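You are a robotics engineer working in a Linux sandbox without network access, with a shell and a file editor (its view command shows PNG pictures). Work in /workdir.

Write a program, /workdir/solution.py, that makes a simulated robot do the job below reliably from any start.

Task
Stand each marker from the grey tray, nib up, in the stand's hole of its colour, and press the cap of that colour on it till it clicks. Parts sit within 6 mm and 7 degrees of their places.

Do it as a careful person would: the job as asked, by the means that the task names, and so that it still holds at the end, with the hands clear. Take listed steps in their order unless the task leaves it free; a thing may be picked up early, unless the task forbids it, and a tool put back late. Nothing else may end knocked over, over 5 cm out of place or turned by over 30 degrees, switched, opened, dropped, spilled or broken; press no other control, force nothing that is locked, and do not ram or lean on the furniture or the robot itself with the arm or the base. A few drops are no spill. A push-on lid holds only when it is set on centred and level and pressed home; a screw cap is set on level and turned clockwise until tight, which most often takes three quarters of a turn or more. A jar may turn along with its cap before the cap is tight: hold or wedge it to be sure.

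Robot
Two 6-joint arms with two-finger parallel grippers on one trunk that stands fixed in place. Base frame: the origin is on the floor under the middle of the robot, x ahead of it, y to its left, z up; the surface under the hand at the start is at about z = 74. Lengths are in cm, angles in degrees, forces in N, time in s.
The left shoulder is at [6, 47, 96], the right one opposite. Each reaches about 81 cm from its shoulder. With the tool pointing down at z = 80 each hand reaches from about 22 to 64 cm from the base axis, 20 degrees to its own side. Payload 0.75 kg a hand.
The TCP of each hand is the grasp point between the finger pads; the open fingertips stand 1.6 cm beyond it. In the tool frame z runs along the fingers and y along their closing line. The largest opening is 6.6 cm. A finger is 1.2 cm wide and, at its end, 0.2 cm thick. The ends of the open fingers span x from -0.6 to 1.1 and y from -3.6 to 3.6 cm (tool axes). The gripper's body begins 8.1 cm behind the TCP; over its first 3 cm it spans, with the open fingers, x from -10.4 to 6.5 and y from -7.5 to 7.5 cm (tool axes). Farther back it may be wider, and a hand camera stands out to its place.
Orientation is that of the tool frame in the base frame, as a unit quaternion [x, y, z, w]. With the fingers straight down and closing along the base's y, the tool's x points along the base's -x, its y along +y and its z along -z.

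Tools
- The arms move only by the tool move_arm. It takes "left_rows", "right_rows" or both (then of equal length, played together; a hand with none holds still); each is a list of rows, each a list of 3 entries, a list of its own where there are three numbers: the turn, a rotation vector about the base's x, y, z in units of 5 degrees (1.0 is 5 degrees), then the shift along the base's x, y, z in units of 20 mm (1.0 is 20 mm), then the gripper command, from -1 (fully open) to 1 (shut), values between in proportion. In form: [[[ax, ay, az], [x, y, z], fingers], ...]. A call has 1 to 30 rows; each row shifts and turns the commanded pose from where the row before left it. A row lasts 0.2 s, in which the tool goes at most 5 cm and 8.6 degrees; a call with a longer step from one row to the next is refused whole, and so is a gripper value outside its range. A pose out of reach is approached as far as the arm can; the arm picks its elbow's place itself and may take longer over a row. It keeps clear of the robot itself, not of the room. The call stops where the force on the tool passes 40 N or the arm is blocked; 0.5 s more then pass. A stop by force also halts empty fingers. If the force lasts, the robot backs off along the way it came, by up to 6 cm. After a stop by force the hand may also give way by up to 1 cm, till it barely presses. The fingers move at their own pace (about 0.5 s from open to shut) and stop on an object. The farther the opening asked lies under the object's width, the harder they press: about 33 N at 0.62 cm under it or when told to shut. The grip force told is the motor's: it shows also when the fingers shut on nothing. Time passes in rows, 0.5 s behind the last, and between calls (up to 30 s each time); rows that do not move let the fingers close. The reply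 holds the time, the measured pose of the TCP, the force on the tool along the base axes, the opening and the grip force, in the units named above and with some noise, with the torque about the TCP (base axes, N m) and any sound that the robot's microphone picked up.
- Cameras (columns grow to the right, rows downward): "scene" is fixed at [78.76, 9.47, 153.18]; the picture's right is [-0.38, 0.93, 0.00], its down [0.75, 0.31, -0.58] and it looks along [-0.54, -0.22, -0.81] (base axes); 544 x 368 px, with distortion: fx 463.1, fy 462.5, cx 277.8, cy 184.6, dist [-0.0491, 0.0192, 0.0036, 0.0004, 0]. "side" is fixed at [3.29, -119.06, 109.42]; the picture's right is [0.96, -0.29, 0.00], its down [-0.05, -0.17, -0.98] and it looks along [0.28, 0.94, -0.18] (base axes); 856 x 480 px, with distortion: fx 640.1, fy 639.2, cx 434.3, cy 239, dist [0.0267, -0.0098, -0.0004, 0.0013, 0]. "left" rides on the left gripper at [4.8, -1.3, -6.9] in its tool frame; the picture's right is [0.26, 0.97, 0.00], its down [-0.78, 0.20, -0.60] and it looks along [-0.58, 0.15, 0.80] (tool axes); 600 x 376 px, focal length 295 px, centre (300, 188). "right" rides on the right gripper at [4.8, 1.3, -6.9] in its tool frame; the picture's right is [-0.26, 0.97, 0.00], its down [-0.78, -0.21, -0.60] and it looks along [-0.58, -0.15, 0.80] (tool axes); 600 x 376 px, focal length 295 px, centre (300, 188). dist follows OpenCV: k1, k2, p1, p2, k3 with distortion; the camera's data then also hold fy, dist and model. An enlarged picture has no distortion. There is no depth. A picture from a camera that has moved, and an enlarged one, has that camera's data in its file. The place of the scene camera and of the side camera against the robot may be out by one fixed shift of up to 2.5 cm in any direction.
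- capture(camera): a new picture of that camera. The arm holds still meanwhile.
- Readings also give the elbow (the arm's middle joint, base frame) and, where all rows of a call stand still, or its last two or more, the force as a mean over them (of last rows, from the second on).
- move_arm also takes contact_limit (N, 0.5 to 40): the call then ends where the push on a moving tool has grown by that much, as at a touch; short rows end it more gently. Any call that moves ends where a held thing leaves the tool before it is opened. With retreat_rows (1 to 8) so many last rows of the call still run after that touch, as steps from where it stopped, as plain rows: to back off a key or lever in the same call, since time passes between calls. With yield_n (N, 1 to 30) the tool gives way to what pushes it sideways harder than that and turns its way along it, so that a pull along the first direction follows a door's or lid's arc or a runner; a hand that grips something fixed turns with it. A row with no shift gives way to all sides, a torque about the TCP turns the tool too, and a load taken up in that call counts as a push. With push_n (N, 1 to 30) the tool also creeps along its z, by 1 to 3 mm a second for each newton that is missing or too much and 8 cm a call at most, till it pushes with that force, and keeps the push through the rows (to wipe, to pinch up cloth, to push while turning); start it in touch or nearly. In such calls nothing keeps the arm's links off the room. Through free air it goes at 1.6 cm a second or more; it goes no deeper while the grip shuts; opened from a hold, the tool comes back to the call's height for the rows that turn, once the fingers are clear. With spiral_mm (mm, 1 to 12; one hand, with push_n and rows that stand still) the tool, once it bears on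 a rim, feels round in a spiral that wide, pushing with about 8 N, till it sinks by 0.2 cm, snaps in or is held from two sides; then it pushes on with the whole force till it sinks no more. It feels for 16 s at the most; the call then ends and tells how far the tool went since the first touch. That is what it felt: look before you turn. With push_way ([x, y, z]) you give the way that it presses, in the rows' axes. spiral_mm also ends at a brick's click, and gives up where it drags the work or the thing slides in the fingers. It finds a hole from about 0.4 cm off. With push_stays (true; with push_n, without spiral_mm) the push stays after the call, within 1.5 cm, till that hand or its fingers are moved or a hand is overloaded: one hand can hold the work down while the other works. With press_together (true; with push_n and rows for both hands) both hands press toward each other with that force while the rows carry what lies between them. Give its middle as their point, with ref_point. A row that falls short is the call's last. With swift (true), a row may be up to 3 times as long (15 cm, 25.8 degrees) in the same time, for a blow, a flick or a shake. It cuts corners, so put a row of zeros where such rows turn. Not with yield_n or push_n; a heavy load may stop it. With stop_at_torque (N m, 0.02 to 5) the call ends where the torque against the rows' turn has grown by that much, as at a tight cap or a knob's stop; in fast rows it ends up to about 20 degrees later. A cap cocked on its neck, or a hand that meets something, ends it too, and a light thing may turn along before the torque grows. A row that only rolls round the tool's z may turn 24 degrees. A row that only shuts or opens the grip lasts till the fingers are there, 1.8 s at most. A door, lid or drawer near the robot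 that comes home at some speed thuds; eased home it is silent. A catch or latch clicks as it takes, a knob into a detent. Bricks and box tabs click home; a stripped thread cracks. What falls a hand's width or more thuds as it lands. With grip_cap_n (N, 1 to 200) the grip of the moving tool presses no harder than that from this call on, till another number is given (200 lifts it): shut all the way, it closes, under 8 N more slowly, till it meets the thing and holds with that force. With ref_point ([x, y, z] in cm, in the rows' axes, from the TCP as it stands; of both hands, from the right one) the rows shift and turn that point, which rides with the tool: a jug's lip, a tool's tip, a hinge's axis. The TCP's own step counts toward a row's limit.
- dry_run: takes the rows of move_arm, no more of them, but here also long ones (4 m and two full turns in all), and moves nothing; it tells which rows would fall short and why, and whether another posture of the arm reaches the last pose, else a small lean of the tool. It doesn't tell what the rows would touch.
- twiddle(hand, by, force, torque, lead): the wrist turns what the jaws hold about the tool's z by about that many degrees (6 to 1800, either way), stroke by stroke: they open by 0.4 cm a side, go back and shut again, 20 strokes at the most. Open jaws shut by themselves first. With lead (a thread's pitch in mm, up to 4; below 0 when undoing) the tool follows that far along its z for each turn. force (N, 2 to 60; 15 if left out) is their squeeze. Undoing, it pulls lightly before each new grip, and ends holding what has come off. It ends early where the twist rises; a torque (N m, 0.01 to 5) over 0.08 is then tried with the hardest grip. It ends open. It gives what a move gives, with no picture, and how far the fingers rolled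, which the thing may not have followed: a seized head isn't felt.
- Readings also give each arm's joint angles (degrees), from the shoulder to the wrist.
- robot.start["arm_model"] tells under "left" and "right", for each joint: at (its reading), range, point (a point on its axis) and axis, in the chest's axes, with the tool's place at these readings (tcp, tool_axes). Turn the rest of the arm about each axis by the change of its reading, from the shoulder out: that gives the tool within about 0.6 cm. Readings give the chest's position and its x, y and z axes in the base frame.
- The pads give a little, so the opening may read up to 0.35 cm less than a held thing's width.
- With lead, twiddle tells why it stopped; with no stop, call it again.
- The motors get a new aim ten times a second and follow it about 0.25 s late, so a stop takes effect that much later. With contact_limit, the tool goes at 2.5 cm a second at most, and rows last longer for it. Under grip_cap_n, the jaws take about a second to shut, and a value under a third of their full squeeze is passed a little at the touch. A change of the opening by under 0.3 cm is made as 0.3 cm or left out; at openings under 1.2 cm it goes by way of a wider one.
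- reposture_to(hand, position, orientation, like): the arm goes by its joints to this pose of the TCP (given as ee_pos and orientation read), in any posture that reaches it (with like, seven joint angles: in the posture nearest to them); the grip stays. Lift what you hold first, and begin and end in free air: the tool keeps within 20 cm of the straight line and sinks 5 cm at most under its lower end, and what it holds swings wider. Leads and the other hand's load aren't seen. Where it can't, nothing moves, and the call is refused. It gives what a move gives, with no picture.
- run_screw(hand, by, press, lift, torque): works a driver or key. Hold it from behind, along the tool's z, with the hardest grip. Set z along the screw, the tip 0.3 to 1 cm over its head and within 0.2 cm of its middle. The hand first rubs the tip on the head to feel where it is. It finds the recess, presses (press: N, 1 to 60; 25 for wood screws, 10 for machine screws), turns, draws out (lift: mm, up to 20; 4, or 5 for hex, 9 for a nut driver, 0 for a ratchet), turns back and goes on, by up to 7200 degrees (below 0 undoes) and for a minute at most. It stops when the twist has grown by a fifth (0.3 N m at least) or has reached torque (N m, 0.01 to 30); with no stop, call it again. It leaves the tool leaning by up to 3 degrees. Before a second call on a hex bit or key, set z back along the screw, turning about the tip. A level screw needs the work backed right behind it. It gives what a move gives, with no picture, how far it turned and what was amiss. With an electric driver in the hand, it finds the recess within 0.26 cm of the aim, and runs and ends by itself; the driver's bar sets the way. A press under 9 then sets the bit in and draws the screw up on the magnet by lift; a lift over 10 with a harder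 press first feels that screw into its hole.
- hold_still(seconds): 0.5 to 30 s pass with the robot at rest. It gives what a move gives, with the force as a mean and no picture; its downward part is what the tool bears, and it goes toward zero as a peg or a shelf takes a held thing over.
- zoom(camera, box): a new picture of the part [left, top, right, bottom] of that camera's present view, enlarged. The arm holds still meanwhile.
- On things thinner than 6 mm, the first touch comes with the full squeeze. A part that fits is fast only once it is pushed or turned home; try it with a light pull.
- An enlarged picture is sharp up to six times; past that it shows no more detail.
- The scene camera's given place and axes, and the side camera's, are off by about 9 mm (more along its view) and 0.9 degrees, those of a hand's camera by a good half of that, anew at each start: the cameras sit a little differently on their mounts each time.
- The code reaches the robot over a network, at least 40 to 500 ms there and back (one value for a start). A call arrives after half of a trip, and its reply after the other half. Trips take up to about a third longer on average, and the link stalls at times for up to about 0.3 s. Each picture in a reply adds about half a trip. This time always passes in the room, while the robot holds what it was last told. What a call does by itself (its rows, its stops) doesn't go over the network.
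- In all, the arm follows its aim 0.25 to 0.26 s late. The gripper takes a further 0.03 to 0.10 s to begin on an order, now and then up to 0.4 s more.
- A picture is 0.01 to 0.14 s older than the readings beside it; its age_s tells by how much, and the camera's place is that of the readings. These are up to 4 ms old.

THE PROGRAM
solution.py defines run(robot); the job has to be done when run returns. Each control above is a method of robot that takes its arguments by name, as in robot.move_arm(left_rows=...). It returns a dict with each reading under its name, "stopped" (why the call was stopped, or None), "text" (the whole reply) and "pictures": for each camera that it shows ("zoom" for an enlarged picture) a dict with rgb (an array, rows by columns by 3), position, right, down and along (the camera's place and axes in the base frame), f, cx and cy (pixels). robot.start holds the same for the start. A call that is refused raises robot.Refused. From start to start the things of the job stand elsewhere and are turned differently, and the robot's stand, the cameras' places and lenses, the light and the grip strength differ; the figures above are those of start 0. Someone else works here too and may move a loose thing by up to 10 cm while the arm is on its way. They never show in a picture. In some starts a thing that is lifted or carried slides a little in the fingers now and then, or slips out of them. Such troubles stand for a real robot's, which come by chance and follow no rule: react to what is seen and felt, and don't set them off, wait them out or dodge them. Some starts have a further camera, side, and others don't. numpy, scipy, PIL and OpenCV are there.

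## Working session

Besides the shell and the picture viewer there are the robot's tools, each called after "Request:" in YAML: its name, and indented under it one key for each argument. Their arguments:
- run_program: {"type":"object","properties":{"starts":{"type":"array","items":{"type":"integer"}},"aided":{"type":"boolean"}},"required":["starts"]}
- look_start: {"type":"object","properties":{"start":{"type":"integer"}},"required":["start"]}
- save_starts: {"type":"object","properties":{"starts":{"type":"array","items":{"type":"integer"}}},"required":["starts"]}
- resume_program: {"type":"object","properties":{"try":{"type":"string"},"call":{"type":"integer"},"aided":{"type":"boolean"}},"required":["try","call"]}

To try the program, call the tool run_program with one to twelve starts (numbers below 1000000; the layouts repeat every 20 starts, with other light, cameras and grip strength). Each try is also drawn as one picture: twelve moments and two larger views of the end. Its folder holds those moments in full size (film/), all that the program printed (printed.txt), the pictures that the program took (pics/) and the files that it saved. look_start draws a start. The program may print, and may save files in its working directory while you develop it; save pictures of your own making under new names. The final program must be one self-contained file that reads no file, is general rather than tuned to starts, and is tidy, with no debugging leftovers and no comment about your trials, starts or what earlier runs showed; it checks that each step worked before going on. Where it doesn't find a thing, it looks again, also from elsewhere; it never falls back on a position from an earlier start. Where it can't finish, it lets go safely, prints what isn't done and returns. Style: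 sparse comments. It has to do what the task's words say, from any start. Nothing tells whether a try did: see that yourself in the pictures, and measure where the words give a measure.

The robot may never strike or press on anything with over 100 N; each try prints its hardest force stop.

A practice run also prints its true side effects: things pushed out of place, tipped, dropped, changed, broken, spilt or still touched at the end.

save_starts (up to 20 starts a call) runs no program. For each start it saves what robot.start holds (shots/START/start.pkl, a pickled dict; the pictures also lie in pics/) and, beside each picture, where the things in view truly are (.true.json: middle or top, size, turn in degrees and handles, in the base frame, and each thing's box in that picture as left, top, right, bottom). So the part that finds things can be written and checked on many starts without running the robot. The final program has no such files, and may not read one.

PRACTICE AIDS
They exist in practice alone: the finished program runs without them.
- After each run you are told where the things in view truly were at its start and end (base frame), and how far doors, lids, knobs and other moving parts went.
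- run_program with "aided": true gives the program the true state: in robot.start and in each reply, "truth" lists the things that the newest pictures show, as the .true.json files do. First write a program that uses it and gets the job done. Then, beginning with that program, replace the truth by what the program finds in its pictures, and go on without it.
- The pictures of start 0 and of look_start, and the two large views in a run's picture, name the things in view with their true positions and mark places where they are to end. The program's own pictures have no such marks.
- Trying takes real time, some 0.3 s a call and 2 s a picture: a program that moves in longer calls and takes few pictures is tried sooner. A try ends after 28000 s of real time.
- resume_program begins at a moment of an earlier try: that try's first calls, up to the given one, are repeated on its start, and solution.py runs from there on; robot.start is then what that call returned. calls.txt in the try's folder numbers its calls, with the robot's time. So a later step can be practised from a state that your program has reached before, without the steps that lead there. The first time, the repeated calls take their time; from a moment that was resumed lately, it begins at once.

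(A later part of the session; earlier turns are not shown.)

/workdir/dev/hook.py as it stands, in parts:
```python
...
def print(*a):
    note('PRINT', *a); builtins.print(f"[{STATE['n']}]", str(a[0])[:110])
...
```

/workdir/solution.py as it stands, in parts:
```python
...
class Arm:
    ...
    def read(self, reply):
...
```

View /workdir/runs/028_start205/film.png

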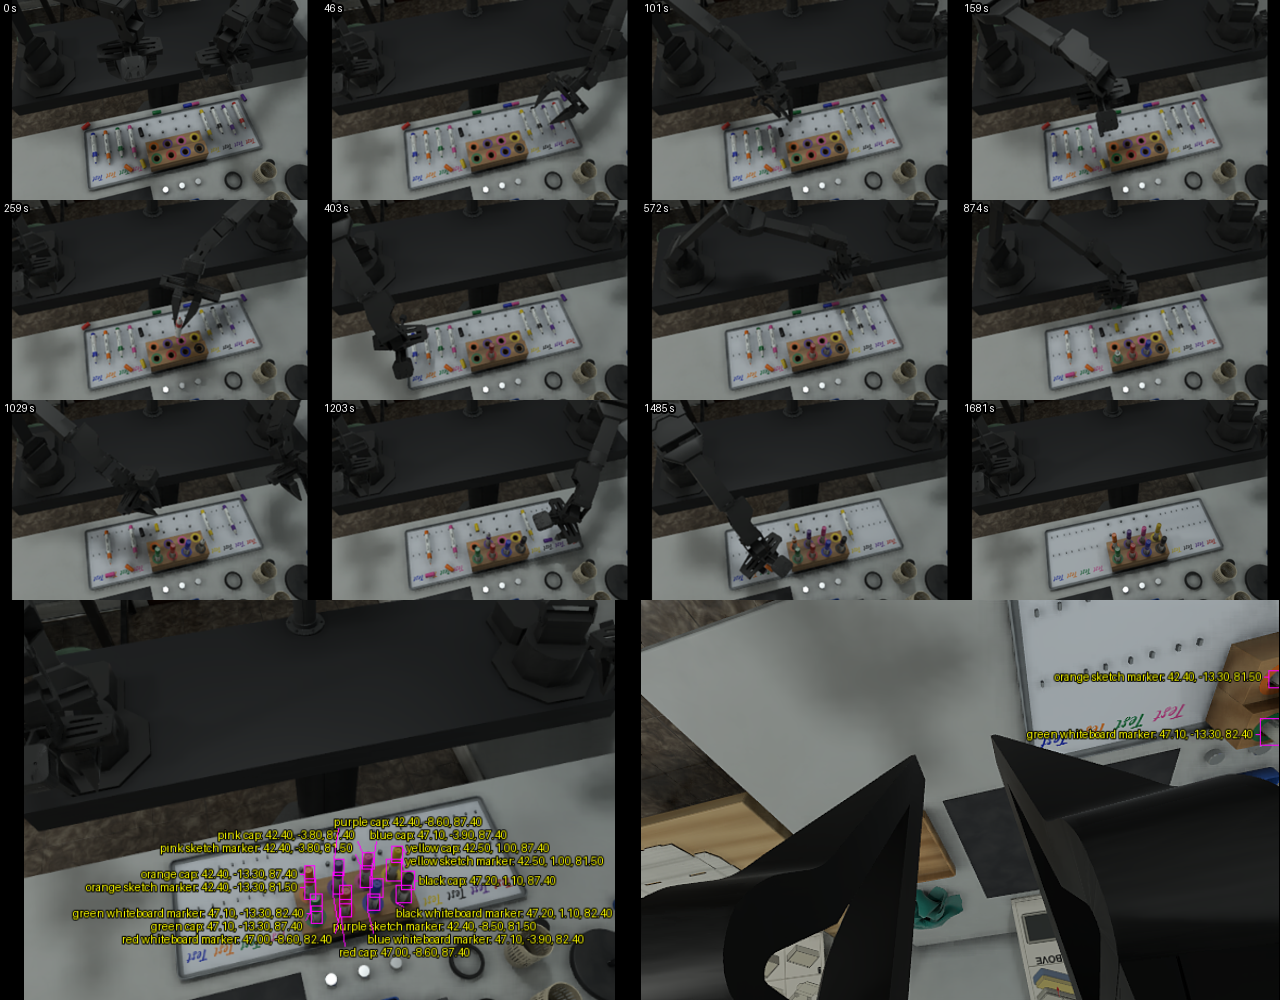

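Request:
run_program:
  starts: [212,213,214,215,216,217,218,219]

```text
start 212: the program ran to its end; ended at 1288 s after 603 calls; force stops 0; side effects: none; picture: runs/029_start212/film.png
truly, at the start (base frame, cm): yellow sketch marker middle [42.2, 12.5, 75.1], turned -90.0 degrees; pink sketch marker middle [42.2, -15.5, 75.1], turned -90.0 degrees; purple sketch marker middle [42.2, 21.5, 75.1], turned -90.0 degrees; orange sketch marker middle [42.2, -24.5, 75.1], turned -90.0 degrees; black whiteboard marker middle [41.5, 17.0, 75.2], turned -90.0 degrees; blue whiteboard marker middle [41.5, -29.0, 75.2], turned -90.0 degrees; red whiteboard marker middle [41.5, 26.0, 75.2], turned -90.0 degrees; green whiteboard marker middle [41.5, -20.0, 75.2], turned -90.0 degrees; black cap middle [31.7, -6.6, 74.8], turned 134.0 degrees; blue cap middle [49.6, 17.3, 75.2], turned 40.0 degrees; red cap middle [41.7, 4.2, 75.2], turned 0.0 degrees; green cap middle [42.5, -10.4, 75.2], turned 53.0 degrees; yellow cap middle [33.2, -33.7, 74.7], turned -14.0 degrees; pink cap middle [40.1, 9.4, 75.1], turned 57.0 degrees; purple cap middle [31.9, 15.0, 74.7], turned 96.0 degrees; orange cap middle [42.7, -2.5, 75.1], turned 163.0 degrees
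truly, at the end (base frame, cm): yellow sketch marker middle [47.4, 5.6, 81.5], turned -109.0 degrees; pink sketch marker middle [47.3, 0.8, 81.5], turned -76.0 degrees; purple sketch marker middle [47.3, -3.8, 81.5], turned -119.0 degrees; orange sketch marker middle [47.4, -8.8, 81.5], turned -76.0 degrees; black whiteboard marker middle [52.1, 5.6, 82.4], turned -105.0 degrees; blue whiteboard marker middle [52.0, 0.8, 82.4], turned -76.0 degrees; red whiteboard marker middle [52.0, -4.0, 82.4], turned -116.0 degrees; green whiteboard marker middle [52.1, -8.8, 82.4], turned -74.0 degrees; black cap middle [52.1, 5.6, 87.4], turned -142.0 degrees; blue cap middle [52.0, 0.8, 87.4], turned 165.0 degrees; red cap middle [52.0, -4.0, 87.4], turned 116.0 degrees; green cap middle [52.1, -8.8, 87.4], turned -169.0 degrees; yellow cap middle [47.4, 5.6, 87.4], turned -166.0 degrees; pink cap middle [47.4, 0.8, 87.4], turned 166.0 degrees; purple cap middle [47.4, -3.8, 87.4], turned 173.0 degrees; orange cap middle [47.4, -8.8, 87.4], turned -165.0 degrees
All markers stand in their holes with their caps on.

start 213: the program ran to its end; ended at 1273 s after 608 calls; force stops 0; side effects: none; picture: runs/029_start213/film.png
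truly, at the start (base frame, cm): yellow sketch marker middle [42.2, 17.5, 75.1], turned -90.0 degrees; pink sketch marker middle [42.2, -10.5, 75.1], turned -90.0 degrees; purple sketch marker middle [42.2, 26.5, 75.1], turned -90.0 degrees; orange sketch marker middle [42.2, -19.5, 75.1], turned -90.0 degrees; black whiteboard marker middle [41.5, 22.0, 75.2], turned -90.0 degrees; blue whiteboard marker middle [41.5, -24.0, 75.2], turned -90.0 degrees; red whiteboard marker middle [41.5, 31.0, 75.2], turned -90.0 degrees; green whiteboard marker middle [41.5, -15.0, 75.2], turned -90.0 degrees; black cap middle [51.1, -16.2, 75.2], turned 98.0 degrees; blue cap middle [35.7, 9.1, 75.2], turned -46.0 degrees; red cap middle [39.4, -3.5, 75.2], turned 38.0 degrees; green cap middle [41.0, 11.0, 76.1], turned 90.0 degrees; yellow cap middle [32.5, -29.6, 74.7], turned 29.0 degrees; pink cap middle [49.9, -26.2, 75.1], turned -175.0 degrees; purple cap middle [45.5, 36.2, 74.7], turned -173.0 degrees; orange cap middle [40.7, -0.3, 75.1], turned -45.0 degrees
truly, at the end (base frame, cm): yellow sketch marker middle [47.3, 10.7, 81.5], turned -101.0 degrees; pink sketch marker middle [47.3, 5.7, 81.5], turned -65.0 degrees; purple sketch marker middle [47.3, 1.2, 81.5], turned -108.0 degrees; orange sketch marker middle [47.3, -3.8, 81.5], turned -75.0 degrees; black whiteboard marker middle [51.9, 10.7, 82.4], turned -102.0 degrees; blue whiteboard marker middle [52.1, 5.8, 82.4], turned -66.0 degrees; red whiteboard marker middle [52.0, 1.1, 82.4], turned -106.0 degrees; green whiteboard marker middle [52.0, -3.7, 82.4], turned -77.0 degrees; black cap middle [51.9, 10.7, 87.4], turned -159.0 degrees; blue cap middle [52.1, 5.8, 87.4], turned 166.0 degrees; red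 cap middle [52.0, 1.1, 87.4], turned -149.0 degrees; green cap middle [52.0, -3.7, 87.4], turned 155.0 degrees; yellow cap middle [47.3, 10.7, 87.4], turned -158.0 degrees; pink cap middle [47.4, 5.7, 87.4], turned -145.0 degrees; purple cap middle [47.3, 1.2, 87.4], turned 165.0 degrees; orange cap middle [47.3, -3.8, 87.4], turned 124.0 degrees
All markers stand in their holes with their caps on.

start 214: the program ran to its end; ended at 1447 s after 650 calls; force stops 0; side effects: none; picture: runs/029_start214/film.png
truly, at the start (base frame, cm): yellow sketch marker middle [37.2, 12.5, 75.1], turned -90.0 degrees; pink sketch marker middle [37.2, -15.5, 75.1], turned -90.0 degrees; purple sketch marker middle [37.2, 21.5, 75.1], turned -90.0 degrees; orange sketch marker middle [37.2, -24.5, 75.1], turned -90.0 degrees; black whiteboard marker middle [36.5, 17.0, 75.2], turned -90.0 degrees; blue whiteboard marker middle [36.5, -29.0, 75.2], turned -90.0 degrees; red whiteboard marker middle [36.5, 26.0, 75.2], turned -90.0 degrees; green whiteboard marker middle [36.5, -20.0, 75.2], turned -90.0 degrees; black cap middle [34.7, -9.4, 75.2], turned -77.0 degrees; blue cap middle [30.1, -10.8, 75.2], turned 105.0 degrees; red cap middle [37.1, 9.2, 75.2], turned -97.0 degrees; green cap middle [27.5, -22.6, 74.8], turned 87.0 degrees; yellow cap middle [46.2, 14.8, 75.1], turned 25.0 degrees; pink cap middle [37.9, -12.6, 75.1], turned 68.0 degrees; purple cap middle [46.0, -15.1, 75.1], turned 11.0 degrees; orange cap middle [27.4, 5.1, 74.7], turned 81.0 degrees
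truly, at the end (base frame, cm): yellow sketch marker middle [42.3, 5.8, 81.5], turned -109.0 degrees; pink sketch marker middle [42.3, 0.7, 81.5], turned -76.0 degrees; purple sketch marker middle [42.4, -3.9, 81.5], turned -113.0 degrees; orange sketch marker middle [42.3, -8.7, 81.5], turned -75.0 degrees; black whiteboard marker middle [47.0, 5.7, 82.4], turned -103.0 degrees; blue whiteboard marker middle [47.1, 0.8, 82.4], turned -73.0 degrees; red whiteboard marker middle [47.0, -3.9, 82.4], turned -114.0 degrees; green whiteboard marker middle [47.0, -8.8, 82.4], turned -75.0 degrees; black cap middle [47.0, 5.7, 87.4], turned 174.0 degrees; blue cap middle [47.1, 0.8, 87.4], turned -163.0 degrees; red cap middle [47.0, -3.9, 87.4], turned 147.0 degrees; green cap middle [47.0, -8.8, 87.4], turned -168.0 degrees; yellow cap middle [42.4, 5.7, 87.4], turned 166.0 degrees; pink cap middle [42.4, 0.7, 87.4], turned -168.0 degrees; purple cap middle [42.4, -3.9, 87.4], turned 172.0 degrees; orange cap middle [42.3, -8.7, 87.4], turned 155.0 degrees
All markers stand in their holes with their caps on.

start 215: the program ran to its end; ended at 1591 s after 687 calls; force stops 0; side effects: none; picture: runs/029_start215/film.png
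truly, at the start (base frame, cm): yellow sketch marker middle [42.2, 7.5, 75.1], turned -90.0 degrees; pink sketch marker middle [42.2, -20.5, 75.1], turned -90.0 degrees; purple sketch marker middle [42.2, 16.5, 75.1], turned -90.0 degrees; orange sketch marker middle [42.2, -29.5, 75.1], turned -90.0 degrees; black whiteboard marker middle [41.5, 12.0, 75.2], turned -90.0 degrees; blue whiteboard marker middle [41.5, -34.0, 75.2], turned -90.0 degrees; red whiteboard marker middle [41.5, 21.0, 75.2], turned -90.0 degrees; green whiteboard marker middle [41.5, -25.0, 75.2], turned -90.0 degrees; black cap middle [31.8, -16.3, 74.8], turned 94.0 degrees; blue cap middle [50.7, -25.6, 75.2], turned 20.0 degrees; red cap middle [32.2, -4.0, 74.8], turned -76.0 degrees; green cap middle [35.6, -2.4, 75.2], turned -147.0 degrees; yellow cap middle [51.0, -29.0, 75.1], turned -114.0 degrees; pink cap middle [32.0, -25.8, 74.7], turned 72.0 degrees; purple cap middle [39.1, -14.0, 75.1], turned -126.0 degrees; orange cap middle [32.0, 13.0, 74.7], turned 73.0 degrees
truly, at the end (base frame, cm): yellow sketch marker middle [47.3, 0.6, 81.5], turned -102.0 degrees; pink sketch marker middle [47.4, -4.1, 81.5], turned -78.0 degrees; purple sketch marker middle [47.4, -8.9, 81.5], turned -125.0 degrees; orange sketch marker middle [47.2, -13.7, 81.5], turned -84.0 degrees; black whiteboard marker middle [51.9, 0.6, 82.4], turned -116.0 degrees; blue whiteboard marker middle [52.0, -4.1, 82.4], turned -76.0 degrees; red whiteboard marker middle [52.0, -9.0, 82.4], turned -115.0 degrees; green whiteboard marker middle [52.0, -13.6, 82.4], turned -75.0 degrees; black cap middle [51.9, 0.6, 87.4], turned -149.0 degrees; blue cap middle [52.0, -4.1, 87.4], turned -161.0 degrees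; red cap middle [52.0, -9.0, 87.4], turned 113.0 degrees; green cap middle [52.0, -13.6, 87.4], turned -167.0 degrees; yellow cap middle [47.4, 0.6, 87.4], turned -169.0 degrees; pink cap middle [47.4, -4.1, 87.4], turned -167.0 degrees; purple cap middle [47.4, -8.9, 87.4], turned -162.0 degrees; orange cap middle [47.2, -13.7, 87.4], turned 157.0 degrees
All markers stand in their holes with their caps on.

start 216: the program ran to its end; ended at 1460 s after 646 calls; force stops 0; side effects: none; picture: runs/029_start216/film.png
truly, at the start (base frame, cm): yellow sketch marker middle [37.2, 12.5, 75.1], turned -90.0 degrees; pink sketch marker middle [37.2, -15.5, 75.1], turned -90.0 degrees; purple sketch marker middle [37.2, 21.5, 75.1], turned -90.0 degrees; orange sketch marker middle [37.2, -24.5, 75.1], turned -90.0 degrees; black whiteboard marker middle [36.5, 17.0, 75.2], turned -90.0 degrees; blue whiteboard marker middle [36.5, -29.0, 75.2], turned -90.0 degrees; red whiteboard marker middle [36.5, 26.0, 75.2], turned -90.0 degrees; green whiteboard marker middle [36.5, -20.0, 75.2], turned -90.0 degrees; black cap middle [27.2, 14.6, 74.8], turned -108.0 degrees; blue cap middle [46.3, -19.6, 75.2], turned 177.0 degrees; red cap middle [34.4, -34.1, 74.8], turned 176.0 degrees; green cap middle [36.3, -1.2, 75.2], turned -23.0 degrees; yellow cap middle [26.8, -10.1, 74.7], turned -73.0 degrees; pink cap middle [32.8, -4.0, 75.1], turned 82.0 degrees; purple cap middle [31.5, 6.0, 75.9], turned 90.0 degrees; orange cap middle [37.9, 2.1, 75.1], turned -56.0 degrees
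truly, at the end (base frame, cm): yellow sketch marker middle [42.3, 5.6, 81.5], turned -103.0 degrees; pink sketch marker middle [42.3, 0.8, 81.5], turned -76.0 degrees; purple sketch marker middle [42.4, -4.0, 81.5], turned -101.0 degrees; orange sketch marker middle [42.2, -8.6, 81.5], turned -77.0 degrees; black whiteboard marker middle [46.9, 5.7, 82.4], turned -102.0 degrees; blue whiteboard marker middle [47.0, 0.9, 82.4], turned -76.0 degrees; red whiteboard marker middle [46.9, -3.9, 82.4], turned -112.0 degrees; green whiteboard marker middle [47.0, -8.6, 82.4], turned -78.0 degrees; black cap middle [46.9, 5.7, 87.4], turned 174.0 degrees; blue cap middle [47.0, 0.9, 87.4], turned -165.0 degrees; red cap middle [46.9, -3.9, 87.4], turned -162.0 degrees; green cap middle [47.0, -8.6, 87.4], turned -163.0 degrees; yellow cap middle [42.3, 5.6, 87.4], turned -157.0 degrees; pink cap middle [42.3, 0.8, 87.4], turned -162.0 degrees; purple cap middle [42.4, -4.0, 87.4], turned 167.0 degrees; orange cap middle [42.3, -8.6, 87.4], turned 65.0 degrees
All markers stand in their holes with their caps on.

start 217: the program ran to its end; ended at 1645 s after 700 calls; force stops 0; side effects: none; picture: runs/029_start217/film.png
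truly, at the start (base frame, cm): yellow sketch marker middle [42.2, 17.5, 75.1], turned -90.0 degrees; pink sketch marker middle [42.2, -10.5, 75.1], turned -90.0 degrees; purple sketch marker middle [42.2, 26.5, 75.1], turned -90.0 degrees; orange sketch marker middle [42.2, -19.5, 75.1], turned -90.0 degrees; black whiteboard marker middle [41.5, 22.0, 75.2], turned -90.0 degrees; blue whiteboard marker middle [41.5, -24.0, 75.2], turned -90.0 degrees; red whiteboard marker middle [41.5, 31.0, 75.2], turned -90.0 degrees; green whiteboard marker middle [41.5, -15.0, 75.2], turned -90.0 degrees; black cap middle [33.2, -29.7, 74.8], turned 127.0 degrees; blue cap middle [32.1, 3.8, 74.8], turned 85.0 degrees; red cap middle [31.9, 13.1, 74.8], turned 67.0 degrees; green cap middle [35.9, 36.3, 74.8], turned -7.0 degrees; yellow cap middle [32.6, 20.9, 74.7], turned -87.0 degrees; pink cap middle [41.0, -4.0, 75.9], turned 90.0 degrees; purple cap middle [32.2, -1.2, 74.7], turned 172.0 degrees; orange cap middle [34.8, -7.0, 75.1], turned -86.0 degrees
truly, at the end (base frame, cm): yellow sketch marker middle [47.3, 10.7, 81.5], turned -107.0 degrees; pink sketch marker middle [47.4, 5.9, 81.5], turned -68.0 degrees; purple sketch marker middle [47.4, 1.1, 81.5], turned -107.0 degrees; orange sketch marker middle [47.5, -3.6, 81.5], turned -75.0 degrees; black whiteboard marker middle [52.0, 10.7, 82.4], turned -107.0 degrees; blue whiteboard marker middle [52.0, 5.9, 82.4], turned -66.0 degrees; red whiteboard marker middle [52.1, 1.2, 82.4], turned -106.0 degrees; green whiteboard marker middle [52.0, -3.7, 82.4], turned -78.0 degrees; black cap middle [52.0, 10.7, 87.4], turned -155.0 degrees; blue cap middle [52.0, 5.9, 87.4], turned 163.0 degrees; red cap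 middle [52.1, 1.2, 87.4], turned -169.0 degrees; green cap middle [52.0, -3.7, 87.4], turned 162.0 degrees; yellow cap middle [47.3, 10.7, 87.4], turned 151.0 degrees; pink cap middle [47.4, 6.0, 87.4], turned 25.0 degrees; purple cap middle [47.4, 1.1, 87.4], turned -165.0 degrees; orange cap middle [47.5, -3.6, 87.4], turned -172.0 degrees
the red marker has moved
All markers stand in their holes with their caps on.

start 218: the program ran to its end; ended at 1470 s after 691 calls; force stops 0; side effects: none; picture: runs/029_start218/film.png
truly, at the start (base frame, cm): yellow sketch marker middle [42.2, 12.5, 75.1], turned -90.0 degrees; pink sketch marker middle [42.2, -15.5, 75.1], turned -90.0 degrees; purple sketch marker middle [42.2, 21.5, 75.1], turned -90.0 degrees; orange sketch marker middle [42.2, -24.5, 75.1], turned -90.0 degrees; black whiteboard marker middle [41.5, 17.0, 75.2], turned -90.0 degrees; blue whiteboard marker middle [41.5, -29.0, 75.2], turned -90.0 degrees; red whiteboard marker middle [41.5, 26.0, 75.2], turned -90.0 degrees; green whiteboard marker middle [41.5, -20.0, 75.2], turned -90.0 degrees; black cap middle [33.9, -34.3, 74.8], turned 158.0 degrees; blue cap middle [37.5, -10.4, 75.2], turned 77.0 degrees; red cap middle [32.1, -18.3, 74.8], turned 90.0 degrees; green cap middle [31.5, 5.1, 74.8], turned 162.0 degrees; yellow cap middle [37.4, -7.3, 75.1], turned 4.0 degrees; pink cap middle [39.1, 4.9, 75.1], turned -96.0 degrees; purple cap middle [32.3, -23.8, 74.7], turned -112.0 degrees; orange cap middle [35.3, 9.0, 75.1], turned 83.0 degrees
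truly, at the end (base frame, cm): yellow sketch marker middle [47.3, 5.6, 81.5], turned -102.0 degrees; pink sketch marker middle [47.5, 0.9, 81.5], turned -79.0 degrees; purple sketch marker middle [47.2, -4.0, 81.5], turned -114.0 degrees; orange sketch marker middle [47.3, -8.7, 81.5], turned -75.0 degrees; black whiteboard marker middle [52.0, 5.8, 82.4], turned -105.0 degrees; blue whiteboard marker middle [52.0, 0.9, 82.4], turned -72.0 degrees; red whiteboard marker middle [52.0, -4.0, 82.4], turned -115.0 degrees; green whiteboard marker middle [52.0, -8.8, 82.4], turned -75.0 degrees; black cap middle [52.0, 5.8, 87.4], turned -160.0 degrees; blue cap middle [52.0, 0.9, 87.4], turned -164.0 degrees; red cap middle [52.0, -4.0, 87.4], turned -168.0 degrees; green cap middle [52.0, -8.8, 87.4], turned 107.0 degrees; yellow cap middle [47.3, 5.6, 87.4], turned -171.0 degrees; pink cap middle [47.5, 0.9, 87.4], turned 168.0 degrees; purple cap middle [47.3, -4.0, 87.4], turned -176.0 degrees; orange cap middle [47.3, -8.7, 87.4], turned 155.0 degrees
All markers stand in their holes with their caps on.

start 219: the program ran to its end; ended at 1600 s after 675 calls; force stops 0; side effects: none; picture: runs/029_start219/film.png
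truly, at the start (base frame, cm): yellow sketch marker middle [37.2, 7.5, 75.1], turned -90.0 degrees; pink sketch marker middle [37.2, -20.5, 75.1], turned -90.0 degrees; purple sketch marker middle [37.2, 16.5, 75.1], turned -90.0 degrees; orange sketch marker middle [37.2, -29.5, 75.1], turned -90.0 degrees; black whiteboard marker middle [36.5, 12.0, 75.2], turned -90.0 degrees; blue whiteboard marker middle [36.5, -34.0, 75.2], turned -90.0 degrees; red whiteboard marker middle [36.5, 21.0, 75.2], turned -90.0 degrees; green whiteboard marker middle [36.5, -25.0, 75.2], turned -90.0 degrees; black cap middle [36.8, -2.8, 75.2], turned -66.0 degrees; blue cap middle [30.1, 4.3, 75.2], turned -100.0 degrees; red cap middle [31.5, -38.4, 74.8], turned 180.0 degrees; green cap middle [26.8, 13.0, 74.8], turned 89.0 degrees; yellow cap middle [33.6, -12.4, 75.1], turned -151.0 degrees; pink cap middle [27.1, -7.8, 74.7], turned 71.0 degrees; purple cap middle [30.6, -17.1, 75.1], turned -74.0 degrees; orange cap middle [46.1, 13.9, 75.1], turned 102.0 degrees
truly, at the end (base frame, cm): yellow sketch marker middle [42.2, 0.8, 81.5], turned -102.0 degrees; pink sketch marker middle [42.3, -3.9, 81.5], turned -77.0 degrees; purple sketch marker middle [42.2, -8.8, 81.5], turned -123.0 degrees; orange sketch marker middle [42.3, -13.5, 81.5], turned -88.0 degrees; black whiteboard marker middle [47.0, 0.8, 82.4], turned -107.0 degrees; blue whiteboard marker middle [47.0, -3.9, 82.4], turned -76.0 degrees; red whiteboard marker middle [46.9, -8.8, 82.4], turned -123.0 degrees; green whiteboard marker middle [47.0, -13.5, 82.4], turned -87.0 degrees; black cap middle [47.0, 0.8, 87.4], turned -178.0 degrees; blue cap middle [47.0, -3.9, 87.4], turned -178.0 degrees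; red cap middle [46.9, -8.8, 87.4], turned -165.0 degrees; green cap middle [47.0, -13.5, 87.4], turned 177.0 degrees; yellow cap middle [42.2, 0.8, 87.4], turned -166.0 degrees; pink cap middle [42.3, -3.9, 87.4], turned -162.0 degrees; purple cap middle [42.2, -8.8, 87.4], turned -165.0 degrees; orange cap middle [42.3, -13.5, 87.4], turned 128.0 degrees
the orange cap has moved
All markers stand in their holes with their caps on.
```

```bash
cd /workdir && ls -l solution.py && wc -l solution.py && python3 -c "import ast;ast.parse(open('solution.py').read());print('parses')" && grep -nE "open\(|pickle|imread|imwrite|np\.load|np\.save|truth|\.json" solution.py; echo ---; ls -d */ | head -30; echo ---; for f in $(find . -path '*02[89]_start*' -name printed.txt | sort); do echo "== $f"; cat $f | tail -n 15; done
```

```text
-rw-r--r-- 1 agent agent 76917 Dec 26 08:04 solution.py
1595 solution.py
parses
---
__pycache__/
dev/
pics/
runs/
shots/
src/
start0/
view/
---
== ./runs/028_start200/printed.txt
the red cap has moved
All markers stand in their holes with their caps on.
== ./runs/028_start201/printed.txt
All markers stand in their holes with their caps on.
== ./runs/028_start202/printed.txt
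All markers stand in their holes with their caps on.
== ./runs/028_start203/printed.txt
All markers stand in their holes with their caps on.
== ./runs/028_start204/printed.txt
All markers stand in their holes with their caps on.
== ./runs/028_start205/printed.txt
the fingers missed the blue cap
All markers stand in their holes with their caps on.
== ./runs/028_start206/printed.txt
All markers stand in their holes with their caps on.
== ./runs/028_start207/printed.txt
All markers stand in their holes with their caps on.
== ./runs/028_start208/printed.txt
All markers stand in their holes with their caps on.
== ./runs/028_start209/printed.txt
All markers stand in their holes with their caps on.
== ./runs/028_start210/printed.txt
the orange marker has moved
All markers stand in their holes with their caps on.
== ./runs/028_start211/printed.txt
All markers stand in their holes with their caps on.
== ./runs/029_start212/printed.txt
All markers stand in their holes with their caps on.
== ./runs/029_start213/printed.txt
All markers stand in their holes with their caps on.
== ./runs/029_start214/printed.txt
All markers stand in their holes with their caps on.
== ./runs/029_start215/printed.txt
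All markers stand in their holes with their caps on.
== ./runs/029_start216/printed.txt
All markers stand in their holes with their caps on.
== ./runs/029_start217/printed.txt
the red marker has moved
All markers stand in their holes with their caps on.
== ./runs/029_start218/printed.txt
All markers stand in their holes with their caps on.
== ./runs/029_start219/printed.txt
the orange cap has moved
All markers stand in their holes with their caps on.
```

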